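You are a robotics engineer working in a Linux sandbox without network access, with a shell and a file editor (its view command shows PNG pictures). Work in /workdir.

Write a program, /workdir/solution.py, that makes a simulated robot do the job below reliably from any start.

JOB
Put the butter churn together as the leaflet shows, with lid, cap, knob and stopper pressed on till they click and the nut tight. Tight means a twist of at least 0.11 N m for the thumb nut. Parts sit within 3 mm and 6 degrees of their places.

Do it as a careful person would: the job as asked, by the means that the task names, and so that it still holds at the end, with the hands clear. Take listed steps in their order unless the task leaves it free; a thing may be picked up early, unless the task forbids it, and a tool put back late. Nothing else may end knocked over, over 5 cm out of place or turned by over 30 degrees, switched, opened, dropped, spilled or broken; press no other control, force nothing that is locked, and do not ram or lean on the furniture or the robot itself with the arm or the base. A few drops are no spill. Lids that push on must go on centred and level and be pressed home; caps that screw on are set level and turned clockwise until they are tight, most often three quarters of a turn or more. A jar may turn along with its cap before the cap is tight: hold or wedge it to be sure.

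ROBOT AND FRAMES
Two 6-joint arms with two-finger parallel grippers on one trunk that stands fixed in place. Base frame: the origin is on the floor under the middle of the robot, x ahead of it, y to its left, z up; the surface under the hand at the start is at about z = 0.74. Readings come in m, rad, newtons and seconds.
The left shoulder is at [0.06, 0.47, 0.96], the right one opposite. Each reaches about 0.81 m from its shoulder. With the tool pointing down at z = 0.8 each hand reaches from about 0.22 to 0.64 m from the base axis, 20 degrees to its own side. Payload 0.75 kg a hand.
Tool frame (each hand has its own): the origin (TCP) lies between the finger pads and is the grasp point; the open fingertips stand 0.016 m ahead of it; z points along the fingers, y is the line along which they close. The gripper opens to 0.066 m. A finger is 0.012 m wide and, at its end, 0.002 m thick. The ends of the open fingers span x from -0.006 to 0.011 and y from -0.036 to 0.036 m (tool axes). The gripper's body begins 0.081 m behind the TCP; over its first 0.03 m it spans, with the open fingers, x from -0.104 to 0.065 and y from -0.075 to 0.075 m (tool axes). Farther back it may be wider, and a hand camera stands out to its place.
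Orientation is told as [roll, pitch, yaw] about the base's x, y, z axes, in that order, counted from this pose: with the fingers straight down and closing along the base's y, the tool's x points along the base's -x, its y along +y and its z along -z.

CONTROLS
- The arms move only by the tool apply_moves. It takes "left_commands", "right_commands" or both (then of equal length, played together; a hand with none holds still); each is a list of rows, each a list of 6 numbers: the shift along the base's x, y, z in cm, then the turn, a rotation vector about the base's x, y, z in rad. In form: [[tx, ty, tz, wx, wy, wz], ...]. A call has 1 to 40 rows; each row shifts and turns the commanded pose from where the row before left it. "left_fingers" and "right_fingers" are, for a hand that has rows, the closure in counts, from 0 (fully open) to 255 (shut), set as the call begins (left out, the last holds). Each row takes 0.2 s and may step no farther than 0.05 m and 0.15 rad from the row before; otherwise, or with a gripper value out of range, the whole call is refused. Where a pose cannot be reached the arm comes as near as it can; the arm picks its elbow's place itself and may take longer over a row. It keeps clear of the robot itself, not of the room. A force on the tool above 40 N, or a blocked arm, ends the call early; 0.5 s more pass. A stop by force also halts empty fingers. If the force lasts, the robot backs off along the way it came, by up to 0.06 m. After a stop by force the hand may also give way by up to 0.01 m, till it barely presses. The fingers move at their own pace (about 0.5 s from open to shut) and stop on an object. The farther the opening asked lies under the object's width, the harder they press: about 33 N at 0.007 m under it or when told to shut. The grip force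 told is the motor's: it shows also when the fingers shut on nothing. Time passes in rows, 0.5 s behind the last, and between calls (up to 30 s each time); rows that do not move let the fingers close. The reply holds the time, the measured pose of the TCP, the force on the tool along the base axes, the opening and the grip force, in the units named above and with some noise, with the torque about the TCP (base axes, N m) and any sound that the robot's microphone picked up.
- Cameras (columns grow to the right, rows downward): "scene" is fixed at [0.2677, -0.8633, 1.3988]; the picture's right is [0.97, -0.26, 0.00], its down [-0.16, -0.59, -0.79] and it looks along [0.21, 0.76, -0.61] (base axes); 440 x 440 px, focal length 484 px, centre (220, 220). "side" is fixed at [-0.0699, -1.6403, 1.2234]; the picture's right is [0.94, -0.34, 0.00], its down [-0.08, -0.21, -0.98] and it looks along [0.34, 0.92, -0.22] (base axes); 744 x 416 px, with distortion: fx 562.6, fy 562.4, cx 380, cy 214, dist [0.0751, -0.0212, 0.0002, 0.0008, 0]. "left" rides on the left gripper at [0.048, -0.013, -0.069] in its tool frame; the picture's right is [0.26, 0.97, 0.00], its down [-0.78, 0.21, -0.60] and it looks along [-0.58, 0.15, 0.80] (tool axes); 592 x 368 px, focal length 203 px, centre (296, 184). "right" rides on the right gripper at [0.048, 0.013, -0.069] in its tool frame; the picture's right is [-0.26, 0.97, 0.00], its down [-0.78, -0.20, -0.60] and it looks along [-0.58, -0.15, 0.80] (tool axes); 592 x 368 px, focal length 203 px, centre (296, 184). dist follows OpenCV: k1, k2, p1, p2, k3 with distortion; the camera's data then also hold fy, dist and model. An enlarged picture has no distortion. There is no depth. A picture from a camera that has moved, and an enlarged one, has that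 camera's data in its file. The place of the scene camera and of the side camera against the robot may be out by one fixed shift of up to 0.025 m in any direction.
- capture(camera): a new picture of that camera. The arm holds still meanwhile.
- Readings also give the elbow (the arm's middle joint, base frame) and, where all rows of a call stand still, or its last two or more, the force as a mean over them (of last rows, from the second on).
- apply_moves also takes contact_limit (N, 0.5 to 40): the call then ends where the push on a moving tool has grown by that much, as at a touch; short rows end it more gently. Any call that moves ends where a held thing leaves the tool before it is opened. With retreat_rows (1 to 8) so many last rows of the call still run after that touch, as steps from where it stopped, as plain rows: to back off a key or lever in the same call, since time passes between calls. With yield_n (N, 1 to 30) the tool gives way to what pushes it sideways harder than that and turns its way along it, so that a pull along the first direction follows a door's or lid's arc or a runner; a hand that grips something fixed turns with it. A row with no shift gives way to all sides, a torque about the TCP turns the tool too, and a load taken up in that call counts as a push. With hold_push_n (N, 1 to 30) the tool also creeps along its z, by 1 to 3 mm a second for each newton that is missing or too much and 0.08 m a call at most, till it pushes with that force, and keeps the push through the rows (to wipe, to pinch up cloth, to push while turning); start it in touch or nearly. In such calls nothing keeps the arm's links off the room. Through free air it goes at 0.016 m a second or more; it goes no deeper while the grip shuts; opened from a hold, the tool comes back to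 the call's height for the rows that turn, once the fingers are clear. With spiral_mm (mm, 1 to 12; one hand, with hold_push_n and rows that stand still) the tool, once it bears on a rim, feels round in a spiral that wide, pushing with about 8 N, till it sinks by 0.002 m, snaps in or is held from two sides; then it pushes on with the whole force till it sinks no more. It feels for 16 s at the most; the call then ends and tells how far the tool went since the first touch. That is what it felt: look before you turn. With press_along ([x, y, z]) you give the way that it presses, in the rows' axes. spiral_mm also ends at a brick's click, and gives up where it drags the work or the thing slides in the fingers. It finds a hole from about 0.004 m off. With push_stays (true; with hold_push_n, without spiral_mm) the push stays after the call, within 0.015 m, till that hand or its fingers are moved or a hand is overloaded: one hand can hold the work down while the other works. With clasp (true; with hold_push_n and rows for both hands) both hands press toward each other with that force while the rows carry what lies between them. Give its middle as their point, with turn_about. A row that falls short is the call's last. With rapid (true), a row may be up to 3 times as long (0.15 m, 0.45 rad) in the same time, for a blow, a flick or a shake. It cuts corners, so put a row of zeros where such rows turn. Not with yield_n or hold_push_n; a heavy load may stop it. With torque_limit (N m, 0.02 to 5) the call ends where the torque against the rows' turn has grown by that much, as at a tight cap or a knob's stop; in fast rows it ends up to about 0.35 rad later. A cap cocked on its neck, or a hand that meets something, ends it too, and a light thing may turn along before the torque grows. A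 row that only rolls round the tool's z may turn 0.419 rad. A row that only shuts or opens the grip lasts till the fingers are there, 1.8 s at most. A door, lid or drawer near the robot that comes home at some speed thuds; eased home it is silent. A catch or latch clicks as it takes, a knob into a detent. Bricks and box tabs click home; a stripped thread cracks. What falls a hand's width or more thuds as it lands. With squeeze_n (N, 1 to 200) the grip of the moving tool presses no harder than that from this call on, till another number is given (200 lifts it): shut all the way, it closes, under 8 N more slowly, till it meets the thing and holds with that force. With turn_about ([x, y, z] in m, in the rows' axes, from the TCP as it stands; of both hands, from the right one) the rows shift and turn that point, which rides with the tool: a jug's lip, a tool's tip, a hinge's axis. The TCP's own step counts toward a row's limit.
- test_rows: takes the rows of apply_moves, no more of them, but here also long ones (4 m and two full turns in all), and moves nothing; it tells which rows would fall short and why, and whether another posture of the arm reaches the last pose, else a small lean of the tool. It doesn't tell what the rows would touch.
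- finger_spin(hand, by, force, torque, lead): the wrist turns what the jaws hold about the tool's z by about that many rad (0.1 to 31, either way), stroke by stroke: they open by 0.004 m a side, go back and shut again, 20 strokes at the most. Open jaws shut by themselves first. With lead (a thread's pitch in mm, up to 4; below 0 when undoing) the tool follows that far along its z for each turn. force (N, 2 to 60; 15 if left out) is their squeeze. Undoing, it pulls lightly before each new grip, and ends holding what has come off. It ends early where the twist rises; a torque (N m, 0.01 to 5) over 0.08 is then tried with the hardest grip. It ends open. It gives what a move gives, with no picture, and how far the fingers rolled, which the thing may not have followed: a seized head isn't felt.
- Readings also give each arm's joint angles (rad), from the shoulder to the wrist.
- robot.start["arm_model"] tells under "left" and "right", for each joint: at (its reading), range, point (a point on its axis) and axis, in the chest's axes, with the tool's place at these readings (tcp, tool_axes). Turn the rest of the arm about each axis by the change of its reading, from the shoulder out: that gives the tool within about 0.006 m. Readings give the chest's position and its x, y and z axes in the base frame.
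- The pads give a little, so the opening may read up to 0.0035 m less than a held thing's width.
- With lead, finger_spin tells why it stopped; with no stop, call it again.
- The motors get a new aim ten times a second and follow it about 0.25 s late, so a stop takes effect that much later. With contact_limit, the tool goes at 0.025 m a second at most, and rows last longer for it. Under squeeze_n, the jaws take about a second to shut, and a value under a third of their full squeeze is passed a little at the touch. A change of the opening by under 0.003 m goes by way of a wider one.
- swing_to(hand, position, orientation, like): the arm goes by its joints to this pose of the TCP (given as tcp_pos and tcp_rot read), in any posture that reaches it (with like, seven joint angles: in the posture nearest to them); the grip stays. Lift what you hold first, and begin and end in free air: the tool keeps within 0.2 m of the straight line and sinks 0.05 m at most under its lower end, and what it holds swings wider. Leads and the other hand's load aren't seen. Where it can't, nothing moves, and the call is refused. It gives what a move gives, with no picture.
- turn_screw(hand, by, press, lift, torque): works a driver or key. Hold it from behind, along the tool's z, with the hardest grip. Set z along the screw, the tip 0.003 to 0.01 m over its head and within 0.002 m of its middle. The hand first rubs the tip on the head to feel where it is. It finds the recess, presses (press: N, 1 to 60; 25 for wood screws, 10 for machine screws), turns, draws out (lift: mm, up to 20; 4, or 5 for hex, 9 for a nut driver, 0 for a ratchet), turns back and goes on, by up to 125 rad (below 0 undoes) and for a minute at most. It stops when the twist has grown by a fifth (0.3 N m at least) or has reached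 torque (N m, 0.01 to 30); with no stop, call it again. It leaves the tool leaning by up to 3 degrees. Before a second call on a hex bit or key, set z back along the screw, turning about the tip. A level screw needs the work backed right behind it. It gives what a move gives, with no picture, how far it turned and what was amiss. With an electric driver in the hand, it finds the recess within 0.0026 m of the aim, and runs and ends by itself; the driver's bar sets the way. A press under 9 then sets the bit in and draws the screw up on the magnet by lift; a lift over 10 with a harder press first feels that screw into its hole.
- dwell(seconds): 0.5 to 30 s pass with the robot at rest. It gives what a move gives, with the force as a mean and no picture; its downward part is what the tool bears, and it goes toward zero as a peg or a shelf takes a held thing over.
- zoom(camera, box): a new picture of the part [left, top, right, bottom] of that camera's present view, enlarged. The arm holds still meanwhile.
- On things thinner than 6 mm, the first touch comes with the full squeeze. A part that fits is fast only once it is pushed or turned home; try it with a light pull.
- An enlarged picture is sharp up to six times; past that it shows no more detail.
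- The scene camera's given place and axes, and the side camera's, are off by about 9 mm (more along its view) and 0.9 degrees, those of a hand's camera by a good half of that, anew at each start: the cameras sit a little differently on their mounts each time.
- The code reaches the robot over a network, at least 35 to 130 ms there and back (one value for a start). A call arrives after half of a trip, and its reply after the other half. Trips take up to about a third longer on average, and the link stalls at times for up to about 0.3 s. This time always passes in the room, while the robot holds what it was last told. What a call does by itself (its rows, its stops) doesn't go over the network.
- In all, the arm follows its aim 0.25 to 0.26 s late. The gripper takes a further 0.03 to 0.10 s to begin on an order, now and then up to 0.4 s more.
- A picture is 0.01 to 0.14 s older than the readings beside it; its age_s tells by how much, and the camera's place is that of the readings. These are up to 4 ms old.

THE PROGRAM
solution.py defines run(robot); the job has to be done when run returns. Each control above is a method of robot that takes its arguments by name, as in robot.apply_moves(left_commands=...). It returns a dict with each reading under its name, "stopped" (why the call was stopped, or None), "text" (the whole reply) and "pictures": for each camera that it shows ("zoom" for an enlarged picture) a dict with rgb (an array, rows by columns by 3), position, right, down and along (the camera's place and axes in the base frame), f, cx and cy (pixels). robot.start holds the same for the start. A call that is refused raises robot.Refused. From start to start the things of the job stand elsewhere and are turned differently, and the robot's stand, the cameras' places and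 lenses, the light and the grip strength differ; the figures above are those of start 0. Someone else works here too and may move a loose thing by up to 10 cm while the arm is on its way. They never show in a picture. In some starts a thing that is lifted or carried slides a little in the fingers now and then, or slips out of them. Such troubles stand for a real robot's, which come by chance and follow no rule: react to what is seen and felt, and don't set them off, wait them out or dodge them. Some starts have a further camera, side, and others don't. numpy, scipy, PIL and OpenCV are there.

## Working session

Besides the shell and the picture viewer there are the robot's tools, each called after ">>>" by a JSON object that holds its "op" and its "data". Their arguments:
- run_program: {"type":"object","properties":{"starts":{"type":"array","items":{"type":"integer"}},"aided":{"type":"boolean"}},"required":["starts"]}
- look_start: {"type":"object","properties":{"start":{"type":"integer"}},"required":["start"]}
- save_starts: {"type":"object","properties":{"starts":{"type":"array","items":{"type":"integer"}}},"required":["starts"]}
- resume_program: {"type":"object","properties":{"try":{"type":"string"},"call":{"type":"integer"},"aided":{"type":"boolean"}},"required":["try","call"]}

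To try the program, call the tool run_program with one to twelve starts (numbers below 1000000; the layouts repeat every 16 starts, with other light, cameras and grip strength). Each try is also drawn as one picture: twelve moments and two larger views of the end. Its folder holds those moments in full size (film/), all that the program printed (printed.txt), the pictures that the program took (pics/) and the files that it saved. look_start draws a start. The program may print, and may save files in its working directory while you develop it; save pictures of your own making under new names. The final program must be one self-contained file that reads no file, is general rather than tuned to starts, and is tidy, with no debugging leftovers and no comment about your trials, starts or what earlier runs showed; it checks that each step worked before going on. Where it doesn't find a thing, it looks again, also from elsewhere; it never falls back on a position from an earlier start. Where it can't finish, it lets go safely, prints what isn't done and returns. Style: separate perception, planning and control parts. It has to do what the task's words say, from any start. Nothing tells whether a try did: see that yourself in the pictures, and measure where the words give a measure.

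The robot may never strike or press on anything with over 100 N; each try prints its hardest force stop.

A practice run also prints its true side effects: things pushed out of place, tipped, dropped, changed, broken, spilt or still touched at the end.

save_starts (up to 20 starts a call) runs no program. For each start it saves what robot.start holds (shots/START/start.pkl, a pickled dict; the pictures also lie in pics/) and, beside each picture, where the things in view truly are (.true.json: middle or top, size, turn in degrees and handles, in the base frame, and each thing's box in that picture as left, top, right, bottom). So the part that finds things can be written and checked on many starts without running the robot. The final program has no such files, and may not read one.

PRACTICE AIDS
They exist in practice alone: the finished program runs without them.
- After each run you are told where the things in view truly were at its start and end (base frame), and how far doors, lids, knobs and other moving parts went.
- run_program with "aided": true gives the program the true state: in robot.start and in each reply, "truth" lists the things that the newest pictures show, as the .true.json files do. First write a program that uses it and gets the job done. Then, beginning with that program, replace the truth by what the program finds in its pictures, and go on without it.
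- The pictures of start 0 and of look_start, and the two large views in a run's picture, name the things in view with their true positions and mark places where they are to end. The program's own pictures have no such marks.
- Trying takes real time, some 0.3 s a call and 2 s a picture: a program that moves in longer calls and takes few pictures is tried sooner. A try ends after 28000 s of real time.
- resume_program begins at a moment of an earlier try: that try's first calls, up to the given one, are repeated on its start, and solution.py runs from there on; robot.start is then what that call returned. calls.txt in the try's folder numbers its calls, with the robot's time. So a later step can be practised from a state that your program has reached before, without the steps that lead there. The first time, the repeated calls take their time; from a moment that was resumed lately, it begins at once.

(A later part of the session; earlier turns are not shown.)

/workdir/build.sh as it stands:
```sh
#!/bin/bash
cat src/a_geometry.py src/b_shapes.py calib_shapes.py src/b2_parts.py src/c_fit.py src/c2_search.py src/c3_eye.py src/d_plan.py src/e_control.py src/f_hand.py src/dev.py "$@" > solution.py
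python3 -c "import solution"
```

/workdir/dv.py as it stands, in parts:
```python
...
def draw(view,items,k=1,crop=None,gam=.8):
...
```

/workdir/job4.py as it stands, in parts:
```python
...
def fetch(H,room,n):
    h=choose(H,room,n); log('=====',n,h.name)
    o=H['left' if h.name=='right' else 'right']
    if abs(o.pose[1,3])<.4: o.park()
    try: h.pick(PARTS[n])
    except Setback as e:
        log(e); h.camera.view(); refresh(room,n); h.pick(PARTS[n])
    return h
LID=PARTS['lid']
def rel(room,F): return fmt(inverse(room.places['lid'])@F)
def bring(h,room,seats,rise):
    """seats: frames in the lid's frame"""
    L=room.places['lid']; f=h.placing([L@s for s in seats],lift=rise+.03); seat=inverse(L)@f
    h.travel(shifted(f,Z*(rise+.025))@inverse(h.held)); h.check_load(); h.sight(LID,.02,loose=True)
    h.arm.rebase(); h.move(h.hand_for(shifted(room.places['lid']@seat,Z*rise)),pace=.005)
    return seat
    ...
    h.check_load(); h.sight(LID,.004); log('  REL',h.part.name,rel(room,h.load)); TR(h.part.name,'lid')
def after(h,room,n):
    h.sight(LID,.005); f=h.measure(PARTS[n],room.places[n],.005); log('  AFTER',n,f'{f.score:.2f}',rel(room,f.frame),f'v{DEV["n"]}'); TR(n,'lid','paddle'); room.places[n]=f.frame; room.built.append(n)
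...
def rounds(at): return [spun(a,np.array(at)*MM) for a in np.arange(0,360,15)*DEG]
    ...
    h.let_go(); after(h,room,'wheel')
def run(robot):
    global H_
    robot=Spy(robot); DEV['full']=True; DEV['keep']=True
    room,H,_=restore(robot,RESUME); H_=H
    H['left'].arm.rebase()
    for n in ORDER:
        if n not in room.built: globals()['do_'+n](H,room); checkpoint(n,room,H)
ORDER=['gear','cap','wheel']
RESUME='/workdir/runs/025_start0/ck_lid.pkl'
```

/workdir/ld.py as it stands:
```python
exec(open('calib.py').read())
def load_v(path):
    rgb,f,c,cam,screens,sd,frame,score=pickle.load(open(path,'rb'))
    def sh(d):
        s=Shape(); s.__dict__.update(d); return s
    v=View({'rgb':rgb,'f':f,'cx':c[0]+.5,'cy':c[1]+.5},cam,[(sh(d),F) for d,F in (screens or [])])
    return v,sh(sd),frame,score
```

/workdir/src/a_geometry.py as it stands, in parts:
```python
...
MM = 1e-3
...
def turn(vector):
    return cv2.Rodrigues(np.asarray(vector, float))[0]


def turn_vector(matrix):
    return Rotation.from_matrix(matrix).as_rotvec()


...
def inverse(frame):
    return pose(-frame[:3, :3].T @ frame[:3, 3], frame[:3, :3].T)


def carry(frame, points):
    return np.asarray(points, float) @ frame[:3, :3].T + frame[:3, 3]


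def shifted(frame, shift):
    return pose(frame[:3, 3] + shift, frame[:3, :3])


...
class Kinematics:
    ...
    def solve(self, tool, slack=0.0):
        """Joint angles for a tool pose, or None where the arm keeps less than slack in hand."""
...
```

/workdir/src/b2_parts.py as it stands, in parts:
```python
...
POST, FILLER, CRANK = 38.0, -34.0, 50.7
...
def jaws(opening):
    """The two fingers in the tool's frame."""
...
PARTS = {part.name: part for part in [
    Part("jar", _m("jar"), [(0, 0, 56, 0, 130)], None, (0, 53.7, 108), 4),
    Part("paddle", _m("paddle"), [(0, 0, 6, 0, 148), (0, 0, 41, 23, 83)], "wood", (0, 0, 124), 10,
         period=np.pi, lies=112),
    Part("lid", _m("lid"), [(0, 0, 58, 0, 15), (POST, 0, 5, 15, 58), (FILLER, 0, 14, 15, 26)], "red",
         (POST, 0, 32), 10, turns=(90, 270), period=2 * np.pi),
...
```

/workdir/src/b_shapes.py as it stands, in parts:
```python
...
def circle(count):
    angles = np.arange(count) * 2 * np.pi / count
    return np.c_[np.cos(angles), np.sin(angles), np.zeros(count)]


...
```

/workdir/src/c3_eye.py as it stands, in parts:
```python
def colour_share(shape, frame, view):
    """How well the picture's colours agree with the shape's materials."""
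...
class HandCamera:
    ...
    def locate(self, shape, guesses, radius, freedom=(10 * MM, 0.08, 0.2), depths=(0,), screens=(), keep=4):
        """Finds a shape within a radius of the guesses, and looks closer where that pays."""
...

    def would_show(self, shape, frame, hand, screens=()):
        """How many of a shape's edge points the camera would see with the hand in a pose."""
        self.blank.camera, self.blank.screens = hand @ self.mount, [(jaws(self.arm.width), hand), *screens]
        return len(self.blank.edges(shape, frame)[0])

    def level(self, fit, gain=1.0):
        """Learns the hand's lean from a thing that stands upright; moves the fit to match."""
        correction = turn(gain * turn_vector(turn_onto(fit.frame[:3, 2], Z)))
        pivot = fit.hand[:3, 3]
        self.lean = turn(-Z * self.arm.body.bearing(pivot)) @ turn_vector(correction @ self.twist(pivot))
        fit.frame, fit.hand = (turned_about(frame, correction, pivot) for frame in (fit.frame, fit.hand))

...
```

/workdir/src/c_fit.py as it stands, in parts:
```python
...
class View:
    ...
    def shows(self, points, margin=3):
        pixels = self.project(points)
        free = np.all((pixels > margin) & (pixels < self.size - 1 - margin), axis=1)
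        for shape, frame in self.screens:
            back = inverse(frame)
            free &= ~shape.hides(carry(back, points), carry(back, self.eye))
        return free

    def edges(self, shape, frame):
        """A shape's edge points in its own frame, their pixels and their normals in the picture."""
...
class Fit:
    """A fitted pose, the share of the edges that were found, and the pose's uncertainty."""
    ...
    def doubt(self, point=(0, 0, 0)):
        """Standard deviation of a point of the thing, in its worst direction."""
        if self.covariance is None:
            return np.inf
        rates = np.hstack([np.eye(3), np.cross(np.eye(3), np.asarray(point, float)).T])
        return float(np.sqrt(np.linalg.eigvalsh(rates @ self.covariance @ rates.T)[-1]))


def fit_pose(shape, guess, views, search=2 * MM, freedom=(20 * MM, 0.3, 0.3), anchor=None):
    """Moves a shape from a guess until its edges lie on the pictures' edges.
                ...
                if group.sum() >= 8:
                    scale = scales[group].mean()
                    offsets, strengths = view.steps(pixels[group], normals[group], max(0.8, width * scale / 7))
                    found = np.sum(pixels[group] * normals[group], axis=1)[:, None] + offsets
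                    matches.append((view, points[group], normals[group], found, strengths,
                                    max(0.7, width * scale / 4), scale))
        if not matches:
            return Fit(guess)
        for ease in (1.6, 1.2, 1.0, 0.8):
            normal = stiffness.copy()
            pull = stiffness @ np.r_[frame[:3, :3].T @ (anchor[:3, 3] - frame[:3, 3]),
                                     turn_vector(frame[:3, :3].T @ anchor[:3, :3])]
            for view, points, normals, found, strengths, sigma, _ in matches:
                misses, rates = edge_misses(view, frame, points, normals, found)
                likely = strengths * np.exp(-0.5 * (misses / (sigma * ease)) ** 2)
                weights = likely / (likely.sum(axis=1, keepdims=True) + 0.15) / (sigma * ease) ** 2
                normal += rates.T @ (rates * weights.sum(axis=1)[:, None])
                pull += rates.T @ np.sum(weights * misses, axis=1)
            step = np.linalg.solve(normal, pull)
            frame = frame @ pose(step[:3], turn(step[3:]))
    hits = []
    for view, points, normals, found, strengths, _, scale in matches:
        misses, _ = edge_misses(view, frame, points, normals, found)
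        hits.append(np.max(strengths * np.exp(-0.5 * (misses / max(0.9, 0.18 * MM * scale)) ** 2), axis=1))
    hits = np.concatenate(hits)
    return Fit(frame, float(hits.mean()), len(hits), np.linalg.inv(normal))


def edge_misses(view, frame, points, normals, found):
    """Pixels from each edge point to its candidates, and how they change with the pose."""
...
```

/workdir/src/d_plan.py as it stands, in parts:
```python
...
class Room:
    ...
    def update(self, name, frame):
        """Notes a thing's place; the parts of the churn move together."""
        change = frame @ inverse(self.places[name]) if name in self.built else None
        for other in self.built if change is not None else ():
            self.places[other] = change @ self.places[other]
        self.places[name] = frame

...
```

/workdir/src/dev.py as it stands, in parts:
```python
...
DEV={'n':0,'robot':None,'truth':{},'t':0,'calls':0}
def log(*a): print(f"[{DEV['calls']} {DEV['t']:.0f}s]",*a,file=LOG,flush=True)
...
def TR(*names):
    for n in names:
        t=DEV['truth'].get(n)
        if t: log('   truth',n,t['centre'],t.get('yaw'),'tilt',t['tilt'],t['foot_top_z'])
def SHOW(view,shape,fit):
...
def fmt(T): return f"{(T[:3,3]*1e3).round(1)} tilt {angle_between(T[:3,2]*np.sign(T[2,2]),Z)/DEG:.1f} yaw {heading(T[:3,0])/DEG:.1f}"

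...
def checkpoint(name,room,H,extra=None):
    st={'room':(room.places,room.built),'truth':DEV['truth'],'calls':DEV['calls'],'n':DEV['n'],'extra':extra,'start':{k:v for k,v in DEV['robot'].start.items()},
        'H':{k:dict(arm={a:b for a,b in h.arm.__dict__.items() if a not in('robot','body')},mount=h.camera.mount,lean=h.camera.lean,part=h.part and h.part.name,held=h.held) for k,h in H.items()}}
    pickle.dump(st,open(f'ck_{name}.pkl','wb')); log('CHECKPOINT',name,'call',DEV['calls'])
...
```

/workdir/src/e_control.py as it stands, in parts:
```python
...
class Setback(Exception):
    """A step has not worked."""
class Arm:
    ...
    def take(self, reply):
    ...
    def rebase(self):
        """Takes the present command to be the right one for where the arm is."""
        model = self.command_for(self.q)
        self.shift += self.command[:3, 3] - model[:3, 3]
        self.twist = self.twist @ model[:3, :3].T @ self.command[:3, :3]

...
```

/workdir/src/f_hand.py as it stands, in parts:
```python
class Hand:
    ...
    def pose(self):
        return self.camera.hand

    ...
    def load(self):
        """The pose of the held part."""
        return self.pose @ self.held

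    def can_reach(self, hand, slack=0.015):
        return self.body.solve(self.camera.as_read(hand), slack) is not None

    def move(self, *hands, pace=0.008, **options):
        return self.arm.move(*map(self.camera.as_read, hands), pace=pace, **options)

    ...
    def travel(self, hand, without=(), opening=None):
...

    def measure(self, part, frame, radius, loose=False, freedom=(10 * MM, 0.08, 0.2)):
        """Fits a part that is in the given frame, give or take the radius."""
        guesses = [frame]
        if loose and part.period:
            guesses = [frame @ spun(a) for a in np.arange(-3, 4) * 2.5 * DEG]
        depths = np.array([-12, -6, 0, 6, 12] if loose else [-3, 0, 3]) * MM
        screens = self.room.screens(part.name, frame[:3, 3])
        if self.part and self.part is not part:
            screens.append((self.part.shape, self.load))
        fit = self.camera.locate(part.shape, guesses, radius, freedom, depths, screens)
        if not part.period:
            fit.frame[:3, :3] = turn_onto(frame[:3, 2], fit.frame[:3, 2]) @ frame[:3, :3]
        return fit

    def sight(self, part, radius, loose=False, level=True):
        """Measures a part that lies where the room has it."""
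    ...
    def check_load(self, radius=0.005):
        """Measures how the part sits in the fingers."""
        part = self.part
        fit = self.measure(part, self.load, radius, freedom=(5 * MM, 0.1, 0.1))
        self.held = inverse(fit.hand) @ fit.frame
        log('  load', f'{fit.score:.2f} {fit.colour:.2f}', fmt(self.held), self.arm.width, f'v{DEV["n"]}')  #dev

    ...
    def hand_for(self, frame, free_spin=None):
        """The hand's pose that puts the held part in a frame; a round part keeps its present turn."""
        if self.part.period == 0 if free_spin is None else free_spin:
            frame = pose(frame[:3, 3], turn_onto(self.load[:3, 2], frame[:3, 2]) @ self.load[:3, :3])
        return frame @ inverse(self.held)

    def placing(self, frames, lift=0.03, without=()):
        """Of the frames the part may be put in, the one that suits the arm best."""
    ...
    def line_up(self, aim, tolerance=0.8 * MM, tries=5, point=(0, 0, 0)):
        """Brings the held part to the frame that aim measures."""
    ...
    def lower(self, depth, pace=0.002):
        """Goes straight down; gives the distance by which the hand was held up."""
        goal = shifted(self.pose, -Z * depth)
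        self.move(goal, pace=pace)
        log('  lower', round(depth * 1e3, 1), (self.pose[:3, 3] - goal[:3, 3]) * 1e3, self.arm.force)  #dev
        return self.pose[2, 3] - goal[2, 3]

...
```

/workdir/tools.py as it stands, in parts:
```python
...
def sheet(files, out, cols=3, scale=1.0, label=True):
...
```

```bash
cd /workdir && grep -A22 "^## 23[57] " runs/026_start0/full.txt | grep "right_joint\|allow\|right_tcp\|right_mom\|right_con"; python3 -c "
import pickle
s=pickle.load(open('shots/0/start.pkl','rb')); print(s['arm_model']['right']['range'])"; grep "sight\|load" runs/026_start0/log.txt | sed -n '/22[0-9] 3/,$p' | head -14; cd runs/026_start0;  python3 ../../tools.py ../../tmp/a.png 3 0.9 v057.jpg v061.jpg v065.jpg v082.jpg v090.jpg v095.jpg
```

```text
right_tcp_pos: [0.2553, 0.0151, 0.9542]
right_tcp_rot: [0.04, 0.032, 0.256]
right_contact_force: [-0.2, 0.3, 3.7]
right_moment: [-0.11, 0.11, 0.02]
right_joint angles: [1.169, 0.611, 0.0, 1.019, 0.051, 1.499, 0.909]
right joints allow a turn about the tool's z of: [2.094, -3.84]
right_tcp_pos: [0.257, 0.0144, 0.9549]
right_tcp_rot: [0.038, 0.033, 0.204]
right_contact_force: [0.7, 1.2, 4.4]
right_moment: [-0.25, 0.0, 0.02]
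right_joint angles: [1.166, 0.613, 0.0, 1.016, 0.051, 1.503, 0.958]
right joints allow a turn about the tool's z of: [2.094, -4.014]
[[-3.05433, 3.05433], [-1.81514, 1.22173], [0.0, 0.0], [0.03491, 3.10669], [-3.05433, 3.05433], [-1.8326, 2.19911], [-3.05433, 3.05433]]
[223 307s]   load 0.68 0.79 [ 2.9 -0.1 29.5] tilt 0.1 yaw -179.9 0.0206 v87
[225 315s]   load 0.71 0.81 [ 2.8 -0.1 29.6] tilt 0.1 yaw -179.9 0.0206 v88
[226 315s] sight lid 0.95 1.00 [287.4  -2.2 864.6] tilt 0.2 yaw 174.1 v89
[228 318s] sight lid 0.93 1.00 [287.7  -2.4 864.5] tilt 0.2 yaw 169.6 v90
[230 320s] sight lid 0.94 1.00 [287.5  -3.1 864.3] tilt 0.1 yaw 165.2 v91
[232 323s] sight lid 0.94 1.00 [287.5  -3.  864.3] tilt 0.1 yaw 159.7 v92
[234 326s] sight lid 0.92 1.00 [287.6  -3.1 864.4] tilt 0.1 yaw 155.0 v93
[236 328s] sight lid 0.88 1.00 [287.8  -3.  864.6] tilt 0.2 yaw 151.7 v94
[238 330s] sight lid 0.91 1.00 [287.3  -2.9 864.3] tilt 0.0 yaw 145.7 v95
[240 334s]   load 0.22 0.59 [ 4.1  0.1 23.4] tilt 5.1 yaw 178.5 0.0213 v96
[241 334s] sight lid 0.79 1.00 [287.7  -3.5 863.8] tilt 1.0 yaw 145.3 v97
[243 337s]   load 0.17 0.51 [ 4.3  3.4 21.6] tilt 11.1 yaw 176.3 0.0197 v98
[244 337s] sight lid 0.78 0.75 [280.4  -4.3 866.3] tilt 2.1 yaw 146.0 v99
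[246 341s]   load 0.21 0.50 [-3.   2.1 26.6] tilt 20.3 yaw 176.8 0.0194 v100
```

View /workdir/tmp/a.png

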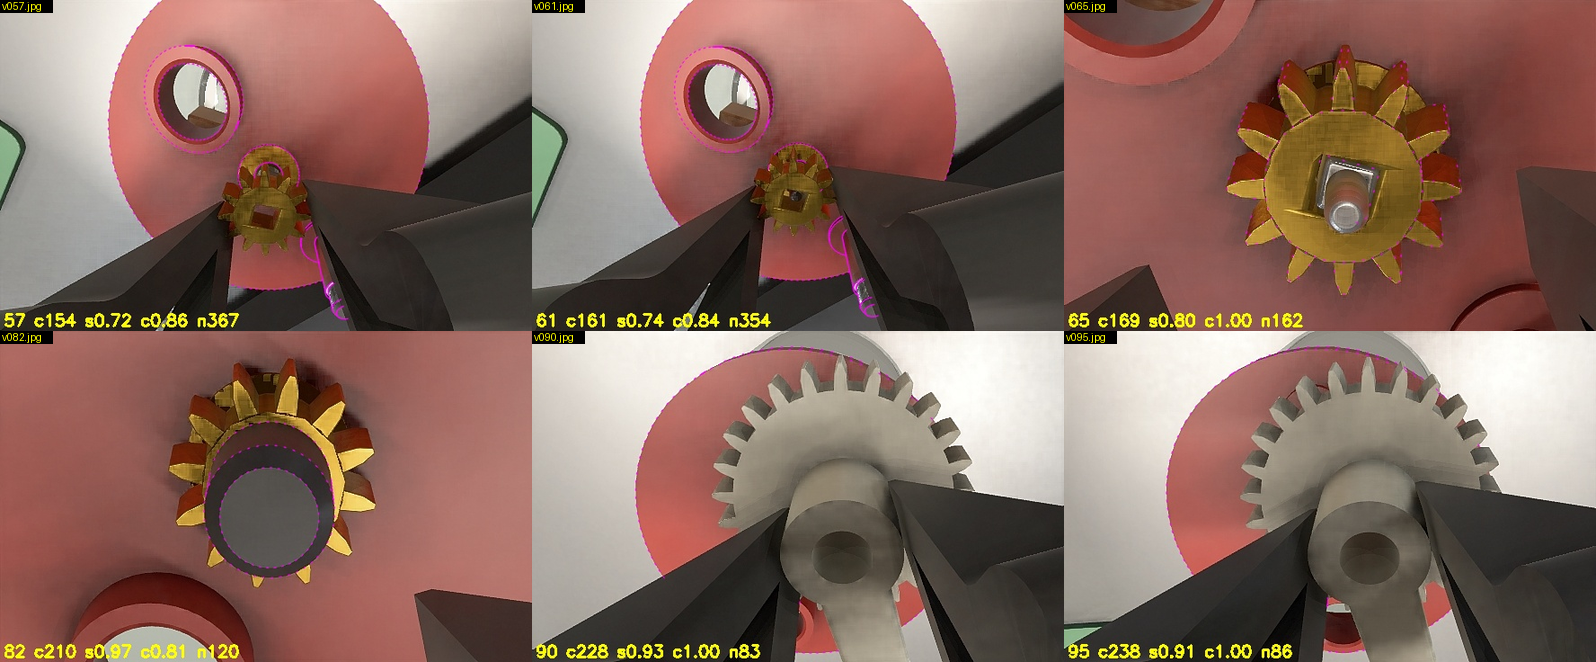

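```bash
cd /workdir && python3 - <<'E'
p='src/c_fit.py'; s=open(p).read()
a=s.index("        for ease in (1.6"); b=s.index("    hits = []")
s=s[:a]+'''        linear = [(*edge_misses(view, frame, points, normals, found), strengths, sigma)
                  for view, points, normals, found, strengths, sigma, _ in matches]
        homeward = np.r_[frame[:3, :3].T @ (anchor[:3, 3] - frame[:3, 3]),
                         turn_vector(frame[:3, :3].T @ anchor[:3, :3])]
        step = np.zeros(6)
        for ease in (1.6, 1.2, 1.0, 0.8):
            normal, pull = stiffness.copy(), stiffness @ homeward
            for misses, rates, strengths, sigma in linear:
                likely = strengths * np.exp(-0.5 * ((misses - (rates @ step)[:, None]) / (sigma * ease)) ** 2)
                weights = likely / (likely.sum(axis=1, keepdims=True) + 0.15) / (sigma * ease) ** 2
                normal += rates.T @ (rates * weights.sum(axis=1)[:, None])
                pull += rates.T @ np.sum(weights * misses, axis=1)
            step = np.linalg.solve(normal, pull)
        frame = frame @ pose(step[:3], turn(step[3:]))
'''+s[b:]
open(p,'w').write(s)

p='src/c3_eye.py'; s=open(p).read()
a=s.index("    def would_show"); b=s.index("    def level(self")
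s=s[:a]+'''    def track(self, shape, frame, screens=(), freedom=(3 * MM, 0.004, 0.003)):
        """Follows a shape whose turn is known and whose place is nearly so, even where little of it shows."""
        view = self.view(carry(frame, shape.creases[::5, :3]), 4 * MM, screens)
        fit = max((fit_pose(shape, frame, [view], search * MM, freedom) for search in (1.5, 4)), key=lambda f: f.score)
        fit.colour, fit.hand = colour_share(shape, fit.frame, view), view.hand
        SHOW(view, shape, fit)  #dev
        return fit

    def foresee(self, shape, frame, hand, screens=(), point=(0, 0, 0)):
        """How uncertain a point of a shape would be if it were measured with the hand in a pose."""
        self.blank.camera, self.blank.screens = hand @ self.mount, [(jaws(self.arm.width), hand), *screens]
        points, _, normals = self.blank.edges(shape, frame)
        _, rates = edge_misses(self.blank, frame, points, normals, 0.0)
        prior = np.diag(1 / np.repeat((20 * MM, 0.03, 0.1), (3, 2, 1)) ** 2)
        return Fit(frame, spread_of_pose=np.linalg.inv(rates.T @ rates + prior)).doubt(point)

'''+s[b:]
open(p,'w').write(s)

p='src/f_hand.py'; s=open(p).read()
s=s.replace('''        screens = self.room.screens(part.name, frame[:3, 3])
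        if self.part and self.part is not part:
            screens.append((self.part.shape, self.load))
        fit = self.camera.locate(part.shape, guesses, radius, freedom, depths, screens)
''','''        fit = self.camera.locate(part.shape, guesses, radius, freedom, depths, self.screens(part, frame))
''')
s=s.replace('''    def measure(self, part''','''    def screens(self, part, frame, hand=None):
        screens = self.room.screens(part.name, frame[:3, 3])
        if self.part and self.part is not part:
            screens.append((self.part.shape, (self.pose if hand is None else hand) @ self.held))
        return screens

    def viewpoint(self, part, point, hand, offsets=(0.0, 0.03, 0.05)):
        """A pose beside the given one from which a point of a part is measured well."""
        frame = self.room.places[part.name]
        options = [(offset, shifted(hand, way * offset)) for offset in offsets for way in circle(12 if offset else 1)]
        costs = [self.camera.foresee(part.shape, frame, there, self.screens(part, frame, there), point) + 0.004 * offset
                 if self.can_reach(there, 0.02) else np.inf for offset, there in options]
        log('  viewpoint', np.array(costs) * 1e3)  #dev
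        return options[int(np.argmin(costs))][1]

    def track(self, part):
        frame = self.room.places[part.name]
        fit = self.camera.track(part.shape, frame, self.screens(part, frame))
        log('track', part.name, f'{fit.score:.2f} {fit.colour:.2f} n{fit.count}', fmt(fit.frame), f'v{DEV["n"]}')  #dev
        if fit.score < 0.4 or fit.count < 25:
            raise Setback(f"the {part.name} is not where it was")
        self.room.update(part.name, fit.frame)
        return fit.frame

    def measure(self, part''')
open(p,'w').write(s)

p='job4.py'; s=open(p).read()
a=s.index("def bring("); b=s.index("def after(")
s=s[:a]+'''def bring(h,room,seats,rise,base=LID):
    """seats: frames in the base's frame"""
    L=room.places[base.name]; f=h.placing([L@s for s in seats],lift=rise+.03); seat=inverse(L)@f
    h.travel(h.viewpoint(base,seat[:3,3],shifted(f,Z*max(rise+.02,L[2,3]+.075-f[2,3]))@inverse(h.held))); h.check_load(); h.sight(base,.02,loose=True); h.sight(base,.004)
    over=h.hand_for(shifted(room.places[base.name]@seat,Z*rise))
    h.arm.rebase(); h.move(shifted(over,Z*(h.pose[2,3]-over[2,3])),over,pace=.008)
    return seat
def aim_at(h,room,seat,rise,base=LID):
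    def aim(): return shifted(h.track(base)@seat,Z*rise)
    return aim
def report(h,room):
    h.check_load(); h.track(LID); log('  REL',h.part.name,rel(room,h.load)); TR(h.part.name,'lid')
'''+s[b:]
s=s.replace('''def run(robot):''','''def do_nut(H,room):
    h=fetch(H,room,'nut'); seat=bring(h,room,rounds((POST,0,47.3)),.0135)
    h.line_up(aim_at(h,room,seat,.0135)); checkpoint('nut_over',room,H,seat)
    h.arm.rebase(); h.lower(.007); report(h,room); h.lower(.004); report(h,room)
    for k in range(6):
        r=h.arm.take(DEV['robot'].finger_spin(hand=h.name,by=6.3,force=15,torque=.15,lead=1.25)); log(r['text'])
        h.sight(LID,.01); f=h.measure(PARTS['nut'],room.places['lid']@pose((POST*MM,0,.052)),.004,loose=True); log('  NUT',f'{f.score:.2f}',rel(room,f.frame),'hand',rel(room,h.pose@pose(Z*.016))); TR('nut','lid','wheel')
def run(robot):''')
s=s.replace("    H['left'].arm.rebase()\n","").replace("ORDER=['gear','cap','wheel']","ORDER=['gear','cap','wheel','nut']").replace("025_start0/ck_lid","026_start0/ck_cap")
open(p,'w').write(s)
E
./build.sh job4.py
```

```text
(no output)
```

>>> {"op": "resume_program", "data": {"try": "026_start0", "call": 210, "aided": true}}

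```text
start 0: the program crashed; ended at 502 s after 89 calls; force stops 0; side effects: none; picture: runs/027_start0/film.png
truly, at the start (base frame, m): churn jar middle [0.438, -0.024, 0.805], turned 177.0 degrees; churn paddle middle [0.423, 0.212, 0.822], turned 142.0 degrees; small gear middle [0.576, -0.279, 0.753], turned -115.0 degrees; crank wheel middle [0.628, -0.395, 0.771], turned 19.0 degrees; churn lid middle [0.442, 0.406, 0.777], turned -101.0 degrees; shaft cap middle [0.461, -0.371, 0.754], turned 146.0 degrees; thumb nut middle [0.622, -0.189, 0.754], turned 154.0 degrees; crank knob middle [0.658, -0.096, 0.756], turned -125.0 degrees; filler stopper middle [0.559, -0.525, 0.751], turned -61.0 degrees; parts board middle [0.535, 0.319, 0.753], turned -84.0 degrees; parts board middle [0.572, -0.337, 0.744], turned -90.0 degrees
truly, at the end (base frame, m): churn jar middle [0.268, -0.013, 0.805], turned 105.0 degrees; churn paddle middle [0.267, -0.012, 0.822], turned 78.0 degrees; small gear middle [0.267, -0.012, 0.883], turned -12.0 degrees; crank wheel middle [0.25, 0.011, 0.901], turned 12.0 degrees; churn lid middle [0.268, -0.013, 0.891], turned 147.0 degrees; shaft cap middle [0.267, -0.013, 0.895], turned 133.0 degrees; thumb nut middle [0.26, -0.038, 0.882], turned -107.0 degrees; crank knob middle [0.658, -0.096, 0.756], turned -125.0 degrees; filler stopper middle [0.559, -0.525, 0.751], turned -61.0 degrees; parts board middle [0.535, 0.319, 0.753], turned -84.0 degrees
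Traceback (most recent call last):
  File "solution.py", line 1544, in run
    if n not in room.built: globals()['do_'+n](H,room); checkpoint(n,room,H)
                            ~~~~~~~~~~~~~~~~~~^^^^^^^^
  File "solution.py", line 1538, in do_nut
    h.sight(LID,.01); f=h.measure(PARTS['nut'],room.places['lid']@pose((POST*MM,0,.052)),.004,loose=True); log('  NUT',f'{f.score:.2f}',rel(room,f.frame),'hand',rel(room,h.pose@pose(Z*.016))); TR('nut','lid','wheel')
    ~~~~~~~^^^^^^^^^
  File "solution.py", line 1304, in sight
    raise Setback(f"the {part.name} is not where it was")
<run_path>.Setback: the lid is not where it was
```

```bash
cd /workdir && grep -v "  miss\|^left\|^chest\|^right_\(elb\|grip_f\)" runs/027_start0/log.txt | cut -c1-330 | head -120
```

```text
[210 286s] ===== wheel right
[213 293s] sight wheel 0.76 0.98 [ 614.1 -400.8  747.5] tilt 0.3 yaw 20.3 v83
[215 295s] sight wheel 0.73 0.96 [ 614.7 -400.7  748. ] tilt 0.1 yaw 20.3 v84
[217 298s] sight wheel 0.71 0.89 [ 614.8 -400.8  748.2] tilt 0.1 yaw 20.1 v85
[219 301s] sight wheel 0.72 0.86 [ 615.  -400.9  748.2] tilt 0.0 yaw 20.0 v86
[221 303s] sight wheel 0.71 0.88 [ 614.8 -400.6  748.3] tilt 0.0 yaw 20.1 v87
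[223 306s]   gripped 0.0208 33.0 [ 3.4  0.2 30.2] tilt 0.2 yaw -179.9
[225 309s]   load 0.70 0.84 [ 3.2 -0.2 29.3] tilt 0.2 yaw -179.7 0.0208 v88
[225 309s]   viewpoint [1.28 0.43 0.45 0.41 0.43 0.75 3.96 3.94 2.04 3.04 1.79 0.65 0.51 0.49 0.53  inf  inf 0.57 0.84 4.18 2.07 6.99 1.04 0.58 0.57]
[227 317s]   load 0.71 0.74 [ 3.2 -0.2 29.3] tilt 0.2 yaw -179.7 0.0208 v89
[228 317s] sight lid 0.74 0.99 [288.8  -2.6 864.9] tilt 0.4 yaw -178.6 v90
[229 317s] sight lid 0.75 0.98 [288.5  -3.4 865.1] tilt 0.1 yaw -178.6 v91
[231 322s] track lid 0.88 1.00 n102 [287.4  -2.6 864.4] tilt 0.2 yaw -178.7 v92
[231 322s]   line up [-1.92 -1.13 -4.36] [-0.77  0.61 -0.04]
[233 324s] track lid 0.86 1.00 n105 [287.6  -2.6 864.3] tilt 0.2 yaw -178.8 v93
[233 324s]   line up [-1.73 -0.7  -4.91] [-0.48  0.54  0.1 ]
[235 326s] track lid 0.84 1.00 n103 [287.7  -2.8 864.4] tilt 0.2 yaw -178.9 v94
[235 326s]   line up [-0.4  -0.28 -3.67] [-0.36  0.19  0.25]
[237 328s] track lid 0.84 1.00 n104 [287.5  -3.  864. ] tilt 0.2 yaw -179.0 v95
[237 328s]   line up [-0.34  0.16 -1.35] [-0.01  0.06 -0.15]
[237 328s] CHECKPOINT wheel_over call 237
[238 331s]   lower 16.0 [-0.07 -0.15  1.26] [2.1 3.5 4.6]
[239 331s]   load 0.72 0.75 [ 3.2 -0.1 29.3] tilt 0.2 yaw -179.7 0.0208 v96
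[240 331s] track lid 0.88 1.00 n99 [287.6  -2.6 864.5] tilt 0.2 yaw -179.1 v97
[240 331s]   REL wheel [38.3  0.1 44.5] tilt 0.0 yaw -140.2
[240 331s]    truth wheel [0.263, 0.006, 0.93] 40.0 tilt 0 [0.906, 0.953]
[240 331s]    truth lid [0.289, -0.003, 0.891] 180.0 tilt 0 [0.862, 0.92]
[241 335s]   lower 16.0 [-0.02  0.21  1.57] [1.7 3.8 5.9]
[242 335s]   load 0.72 0.76 [ 3.2 -0.1 29.3] tilt 0.2 yaw -179.7 0.0208 v98
[243 335s] track lid 0.91 1.00 n83 [287.8  -3.1 864.2] tilt 0.4 yaw -179.4 v99
[243 335s]   REL wheel [38.4 -0.1 30.2] tilt 0.2 yaw -139.9
[243 335s]    truth wheel [0.263, 0.007, 0.915] 40.0 tilt 0 [0.892, 0.938]
[243 335s]    truth lid [0.289, -0.003, 0.891] 180.0 tilt 0 [0.862, 0.92]
[243 335s] seat [38.   0.  16.2] tilt 0.0 yaw -140.4
[244 338s]   lower 16.0 [-0.27  0.21  2.98] [1.9 4.2 5.2]
[245 338s]   load 0.73 0.67 [ 3.2 -0.1 29.3] tilt 0.3 yaw -179.7 0.0208 v100
[246 338s] track lid 0.72 0.82 n176 [287.4  -3.  864.8] tilt 0.0 yaw -179.5 v101
[246 338s]   REL wheel [38.2  0.2 16.4] tilt 0.4 yaw -139.7
[246 338s]    truth wheel [0.263, 0.007, 0.902] 40.0 tilt 0 [0.879, 0.925]
[246 338s]    truth lid [0.289, -0.003, 0.891] 180.0 tilt 0 [0.862, 0.92]
[250 344s] sight lid 0.76 1.00 [287.5  -3.  864.8] tilt 0.1 yaw -178.8 v102
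[251 344s]   AFTER wheel 0.74 [37.9  0.1 15.2] tilt 0.2 yaw -140.0 v103
[251 344s]    truth wheel [0.263, 0.007, 0.901] 40.0 tilt 0 [0.878, 0.924]
[251 344s]    truth lid [0.289, -0.003, 0.891] 180.0 tilt 0 [0.862, 0.92]
[251 344s]    truth paddle [0.289, -0.003, 0.822] 124.0 tilt 0 [0.748, 0.896]
[251 344s] CHECKPOINT wheel call 251
[251 344s] ===== nut right
[254 351s] sight nut 0.81 0.85 [ 618.9 -193.3  754.3] tilt 1.2 yaw 154.0 v104
[257 353s] sight nut 0.80 0.80 [ 619.4 -192.5  753.7] tilt 0.4 yaw 154.0 v105
[259 355s] sight nut 0.80 0.84 [ 620.2 -192.4  752.9] tilt 0.1 yaw 154.0 v106
[261 358s] sight nut 0.81 0.83 [ 619.8 -192.5  753.1] tilt 0.2 yaw 154.0 v107
[263 360s] sight nut 0.80 0.83 [ 619.8 -192.5  753. ] tilt 0.1 yaw 154.0 v108
[265 362s] sight nut 0.81 0.84 [ 619.6 -192.4  752.8] tilt 0.1 yaw 154.0 v109
[267 365s]   gripped 0.0248 33.1 [ 3.7  0.5 20.3] tilt 20.2 yaw 46.7
[270 367s]   load 0.81 0.87 [ 1.9  0.6 21.2] tilt 20.0 yaw 46.6 0.0248 v110
[270 367s]   viewpoint [0.22 0.43 0.43 0.43 0.38 0.36 0.35 0.41 0.76 0.97 0.53 0.4  0.38 0.53 0.59 0.68 0.45 0.44 0.42 0.58 0.77 4.01 1.09 0.75 0.5 ]
[272 374s]   load 0.81 0.76 [ 1.9  0.6 21.2] tilt 20.0 yaw 46.6 0.0248 v111
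[273 374s] sight lid 0.71 0.99 [289.   -3.3 864.7] tilt 0.4 yaw -179.4 v112
[274 374s] sight lid 0.73 1.00 [288.5  -3.9 864.4] tilt 0.0 yaw -179.5 v113
[276 378s] track lid 0.73 0.95 n235 [289.   -3.9 864.4] tilt 0.1 yaw -179.6 v114
[276 378s]   line up [-1.47  2.33  0.38] [0.1  0.12 0.  ]
[278 380s] track lid 0.78 1.00 n229 [289.   -3.8 864.4] tilt 0.2 yaw -179.7 v115
[278 380s]   line up [-0.84  1.18  0.14] [0.26 0.1  0.  ]
[280 382s] track lid 0.74 0.95 n244 [289.1  -3.8 864.4] tilt 0.2 yaw -179.6 v116
[280 382s]   line up [-0.24  1.89  1.26] [0.13 0.19 0.  ]
[282 385s] track lid 0.75 0.98 n227 [289.4  -3.8 864.3] tilt 0.2 yaw -179.6 v117
[282 385s]   line up [0.87 0.37 0.09] [ 0.15 -0.07  0.  ]
[282 385s] CHECKPOINT nut_over call 282
[283 387s]   lower 7.0 [0.33 2.08 5.99] [ 2.7  3.8 13.2]
[284 387s]   load 0.82 0.83 [ 3.8  0.6 20.3] tilt 29.7 yaw 48.7 0.0248 v118
[285 387s] track lid 0.74 0.95 n250 [289.3  -3.9 864.6] tilt 0.2 yaw -179.7 v119
[285 387s]   REL nut [37.2 -0.7 60.3] tilt 8.6 yaw 15.7
[285 387s]    truth nut [0.255, 0.001, 0.925] -155.0 tilt 9 [0.916, 0.933]
[285 387s]    truth lid [0.289, -0.003, 0.891] 180.0 tilt 0 [0.862, 0.92]
[286 389s]   lower 4.0 [-0.06  1.29  3.65] [ 1.7  4.6 11.4]
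[287 389s]   load 0.84 0.88 [ 4.1  0.6 20.3] tilt 31.8 yaw 49.4 0.0248 v120
[288 389s] track lid 0.72 0.96 n265 [289.4  -4.  864.5] tilt 0.3 yaw -179.7 v121
[288 389s]   REL nut [37.  -1.8 60.2] tilt 10.3 yaw 15.7
[288 389s]    truth nut [0.255, 0.003, 0.925] -155.0 tilt 10 [0.915, 0.934]
[288 389s]    truth lid [0.289, -0.003, 0.891] 180.0 tilt 0 [0.862, 0.92]
[289 418s]   > finger_spin ['fingers rolled: 2.443', 'strokes: 2', 'stopped: the grip shut on nothing'] 
[289 418s] time: 417.5
right_tcp_pos: [0.2387, -0.0082, 0.9336]
right_tcp_rot: [0.014, 0.366, -1.871]
right_contact_force: [-2.1, 2.9, 3.0]
right_mean force: [-1.77, 3.7, 3.52]
right_moment: [-0.25, 0.14, 0.06]
right_grip_width: 0.0069
right_joint angles: [1.196, 0.295, 0.0, 1.649, 0.019, 0.831, 3.058]
fingers rolled: 2.443
strokes: 2
stopped: the grip shut on nothing
[290 418s] sight lid 0.25 0.79 [275.4 -20.  869.5] tilt 11.4 yaw -178.5 v122
[291 418s]   NUT 0.29 [45.   1.  40.6] tilt 2.5 yaw -0.0 hand [ 42.5 -17.7  42. ] tilt 28.4 yaw -103.5
[291 418s]    truth nut [0.261, -0.043, 0.884] -109.0 tilt 178 [0.878, 0.891]
[291 418s]    truth lid [0.273, -0.018, 0.893] 145.0 tilt 2 [0.861, 0.925]
[291 418s]    truth wheel [0.257, 0.006, 0.904] 13.0 tilt 2 [0.879, 0.929]
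[292 441s]   > finger_spin ['fingers rolled: 0.052', 'strokes: 3', 'stopped: the arm has no room for the strokes'] 
[292 441s] time: 440.8
right_tcp_pos: [0.2327, -0.0065, 0.9326]
right_tcp_rot: [-0.063, 0.366, -1.934]
right_contact_force: [0.4, 9.5, 3.1]
right_moment: [-0.34, 0.05, 0.05]
right_grip_width: 0.0068
right_joint angles: [1.185, 0.297, 0.0, 1.653, 0.098, 0.829, 3.054]
fingers rolled: 0.052
strokes: 3
stopped: the arm has no room for the strokes
[293 441s] sight lid 0.27 0.84 [269.7 -18.5 873. ] tilt 10.8 yaw -174.9 v124
[294 441s]   NUT 0.38 [39.7  1.9 53.8] tilt 4.6 yaw -0.1 hand [ 41.  -20.7  38.1] tilt 27.1 yaw -111.0
[294 441s]    truth nut [0.258, -0.041, 0.882] -109.0 tilt 180 [0.876, 0.888]
[294 441s]    truth lid [0.268, -0.016, 0.891] 145.0 tilt 0 [0.862, 0.92]
[294 441s]    truth wheel [0.252, 0.009, 0.901] 11.0 tilt 0 [0.878, 0.924]
[295 472s]   > finger_spin ['fingers rolled: 0.052', 'strokes: 3', 'stopped: the arm has no room for the strokes'] 
[295 472s] time: 471.8
right_tcp_pos: [0.2354, -0.0087, 0.9307]
right_tcp_rot: [-0.131, 0.365, -2.011]
right_contact_force: [-4.1, 0.6, 0.5]
right_moment: [0.29, -0.32, 0.02]
right_grip_width: 0.007
```

```bash
cd /workdir && cat > tmp/cj.py <<'E'
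exec(open('/workdir/ld.py').read())
import re
logs=open('runs/017_start0/log.txt').read()
print([l for l in logs.split('\n') if 'nut' in l])
ims=[]
for ht in ('0.0','1.0'):
    rgb,f,c,cam,load,hp,w=pickle.load(open(f'runs/017_start0/side_nut_{ht}.pkl','rb')); ims.append(cv2.resize((255*(rgb/255.)**.7).astype(np.uint8),None,fx=1.35,fy=1.35))
ks=re.findall(r'sight nut .* v(\d+)',logs)
for p in [f'runs/017_start0/v{int(ks[1]):03d}.pkl','runs/027_start0/v106.pkl','runs/027_start0/v109.pkl','runs/027_start0/v111.pkl']:
    v,s,F,_=load_v(p); ims.append(draw(v,[(s,F)],k=1.35,gam=.7))
sheet(ims,'tmp/a.png',2)
E
python3 tmp/cj.py
```

```text
['[161 273s] ===== nut right', '[164 279s] sight nut 0.82 0.86 [ 620.2 -192.7  754.4] tilt 1.0 yaw 150.9 v45', '[167 281s] sight nut 0.78 0.79 [ 620.3 -192.1  753.5] tilt 0.6 yaw 154.6 v46', '[169 284s] sight nut 0.81 0.84 [ 621.  -191.8  752.9] tilt 0.3 yaw 153.3 v47', '[171 286s] sight nut 0.80 0.84 [ 620.3 -192.2  752.9] tilt 0.4 yaw 153.7 v48', '[176 291s]    truth nut [0.623, -0.187, 0.777] 161.0 tilt 1 [0.771, 0.784]', '[194 330s]    truth nut [0.63, -0.18, 0.751] 175.0 tilt 27 [0.74, 0.763]']
```

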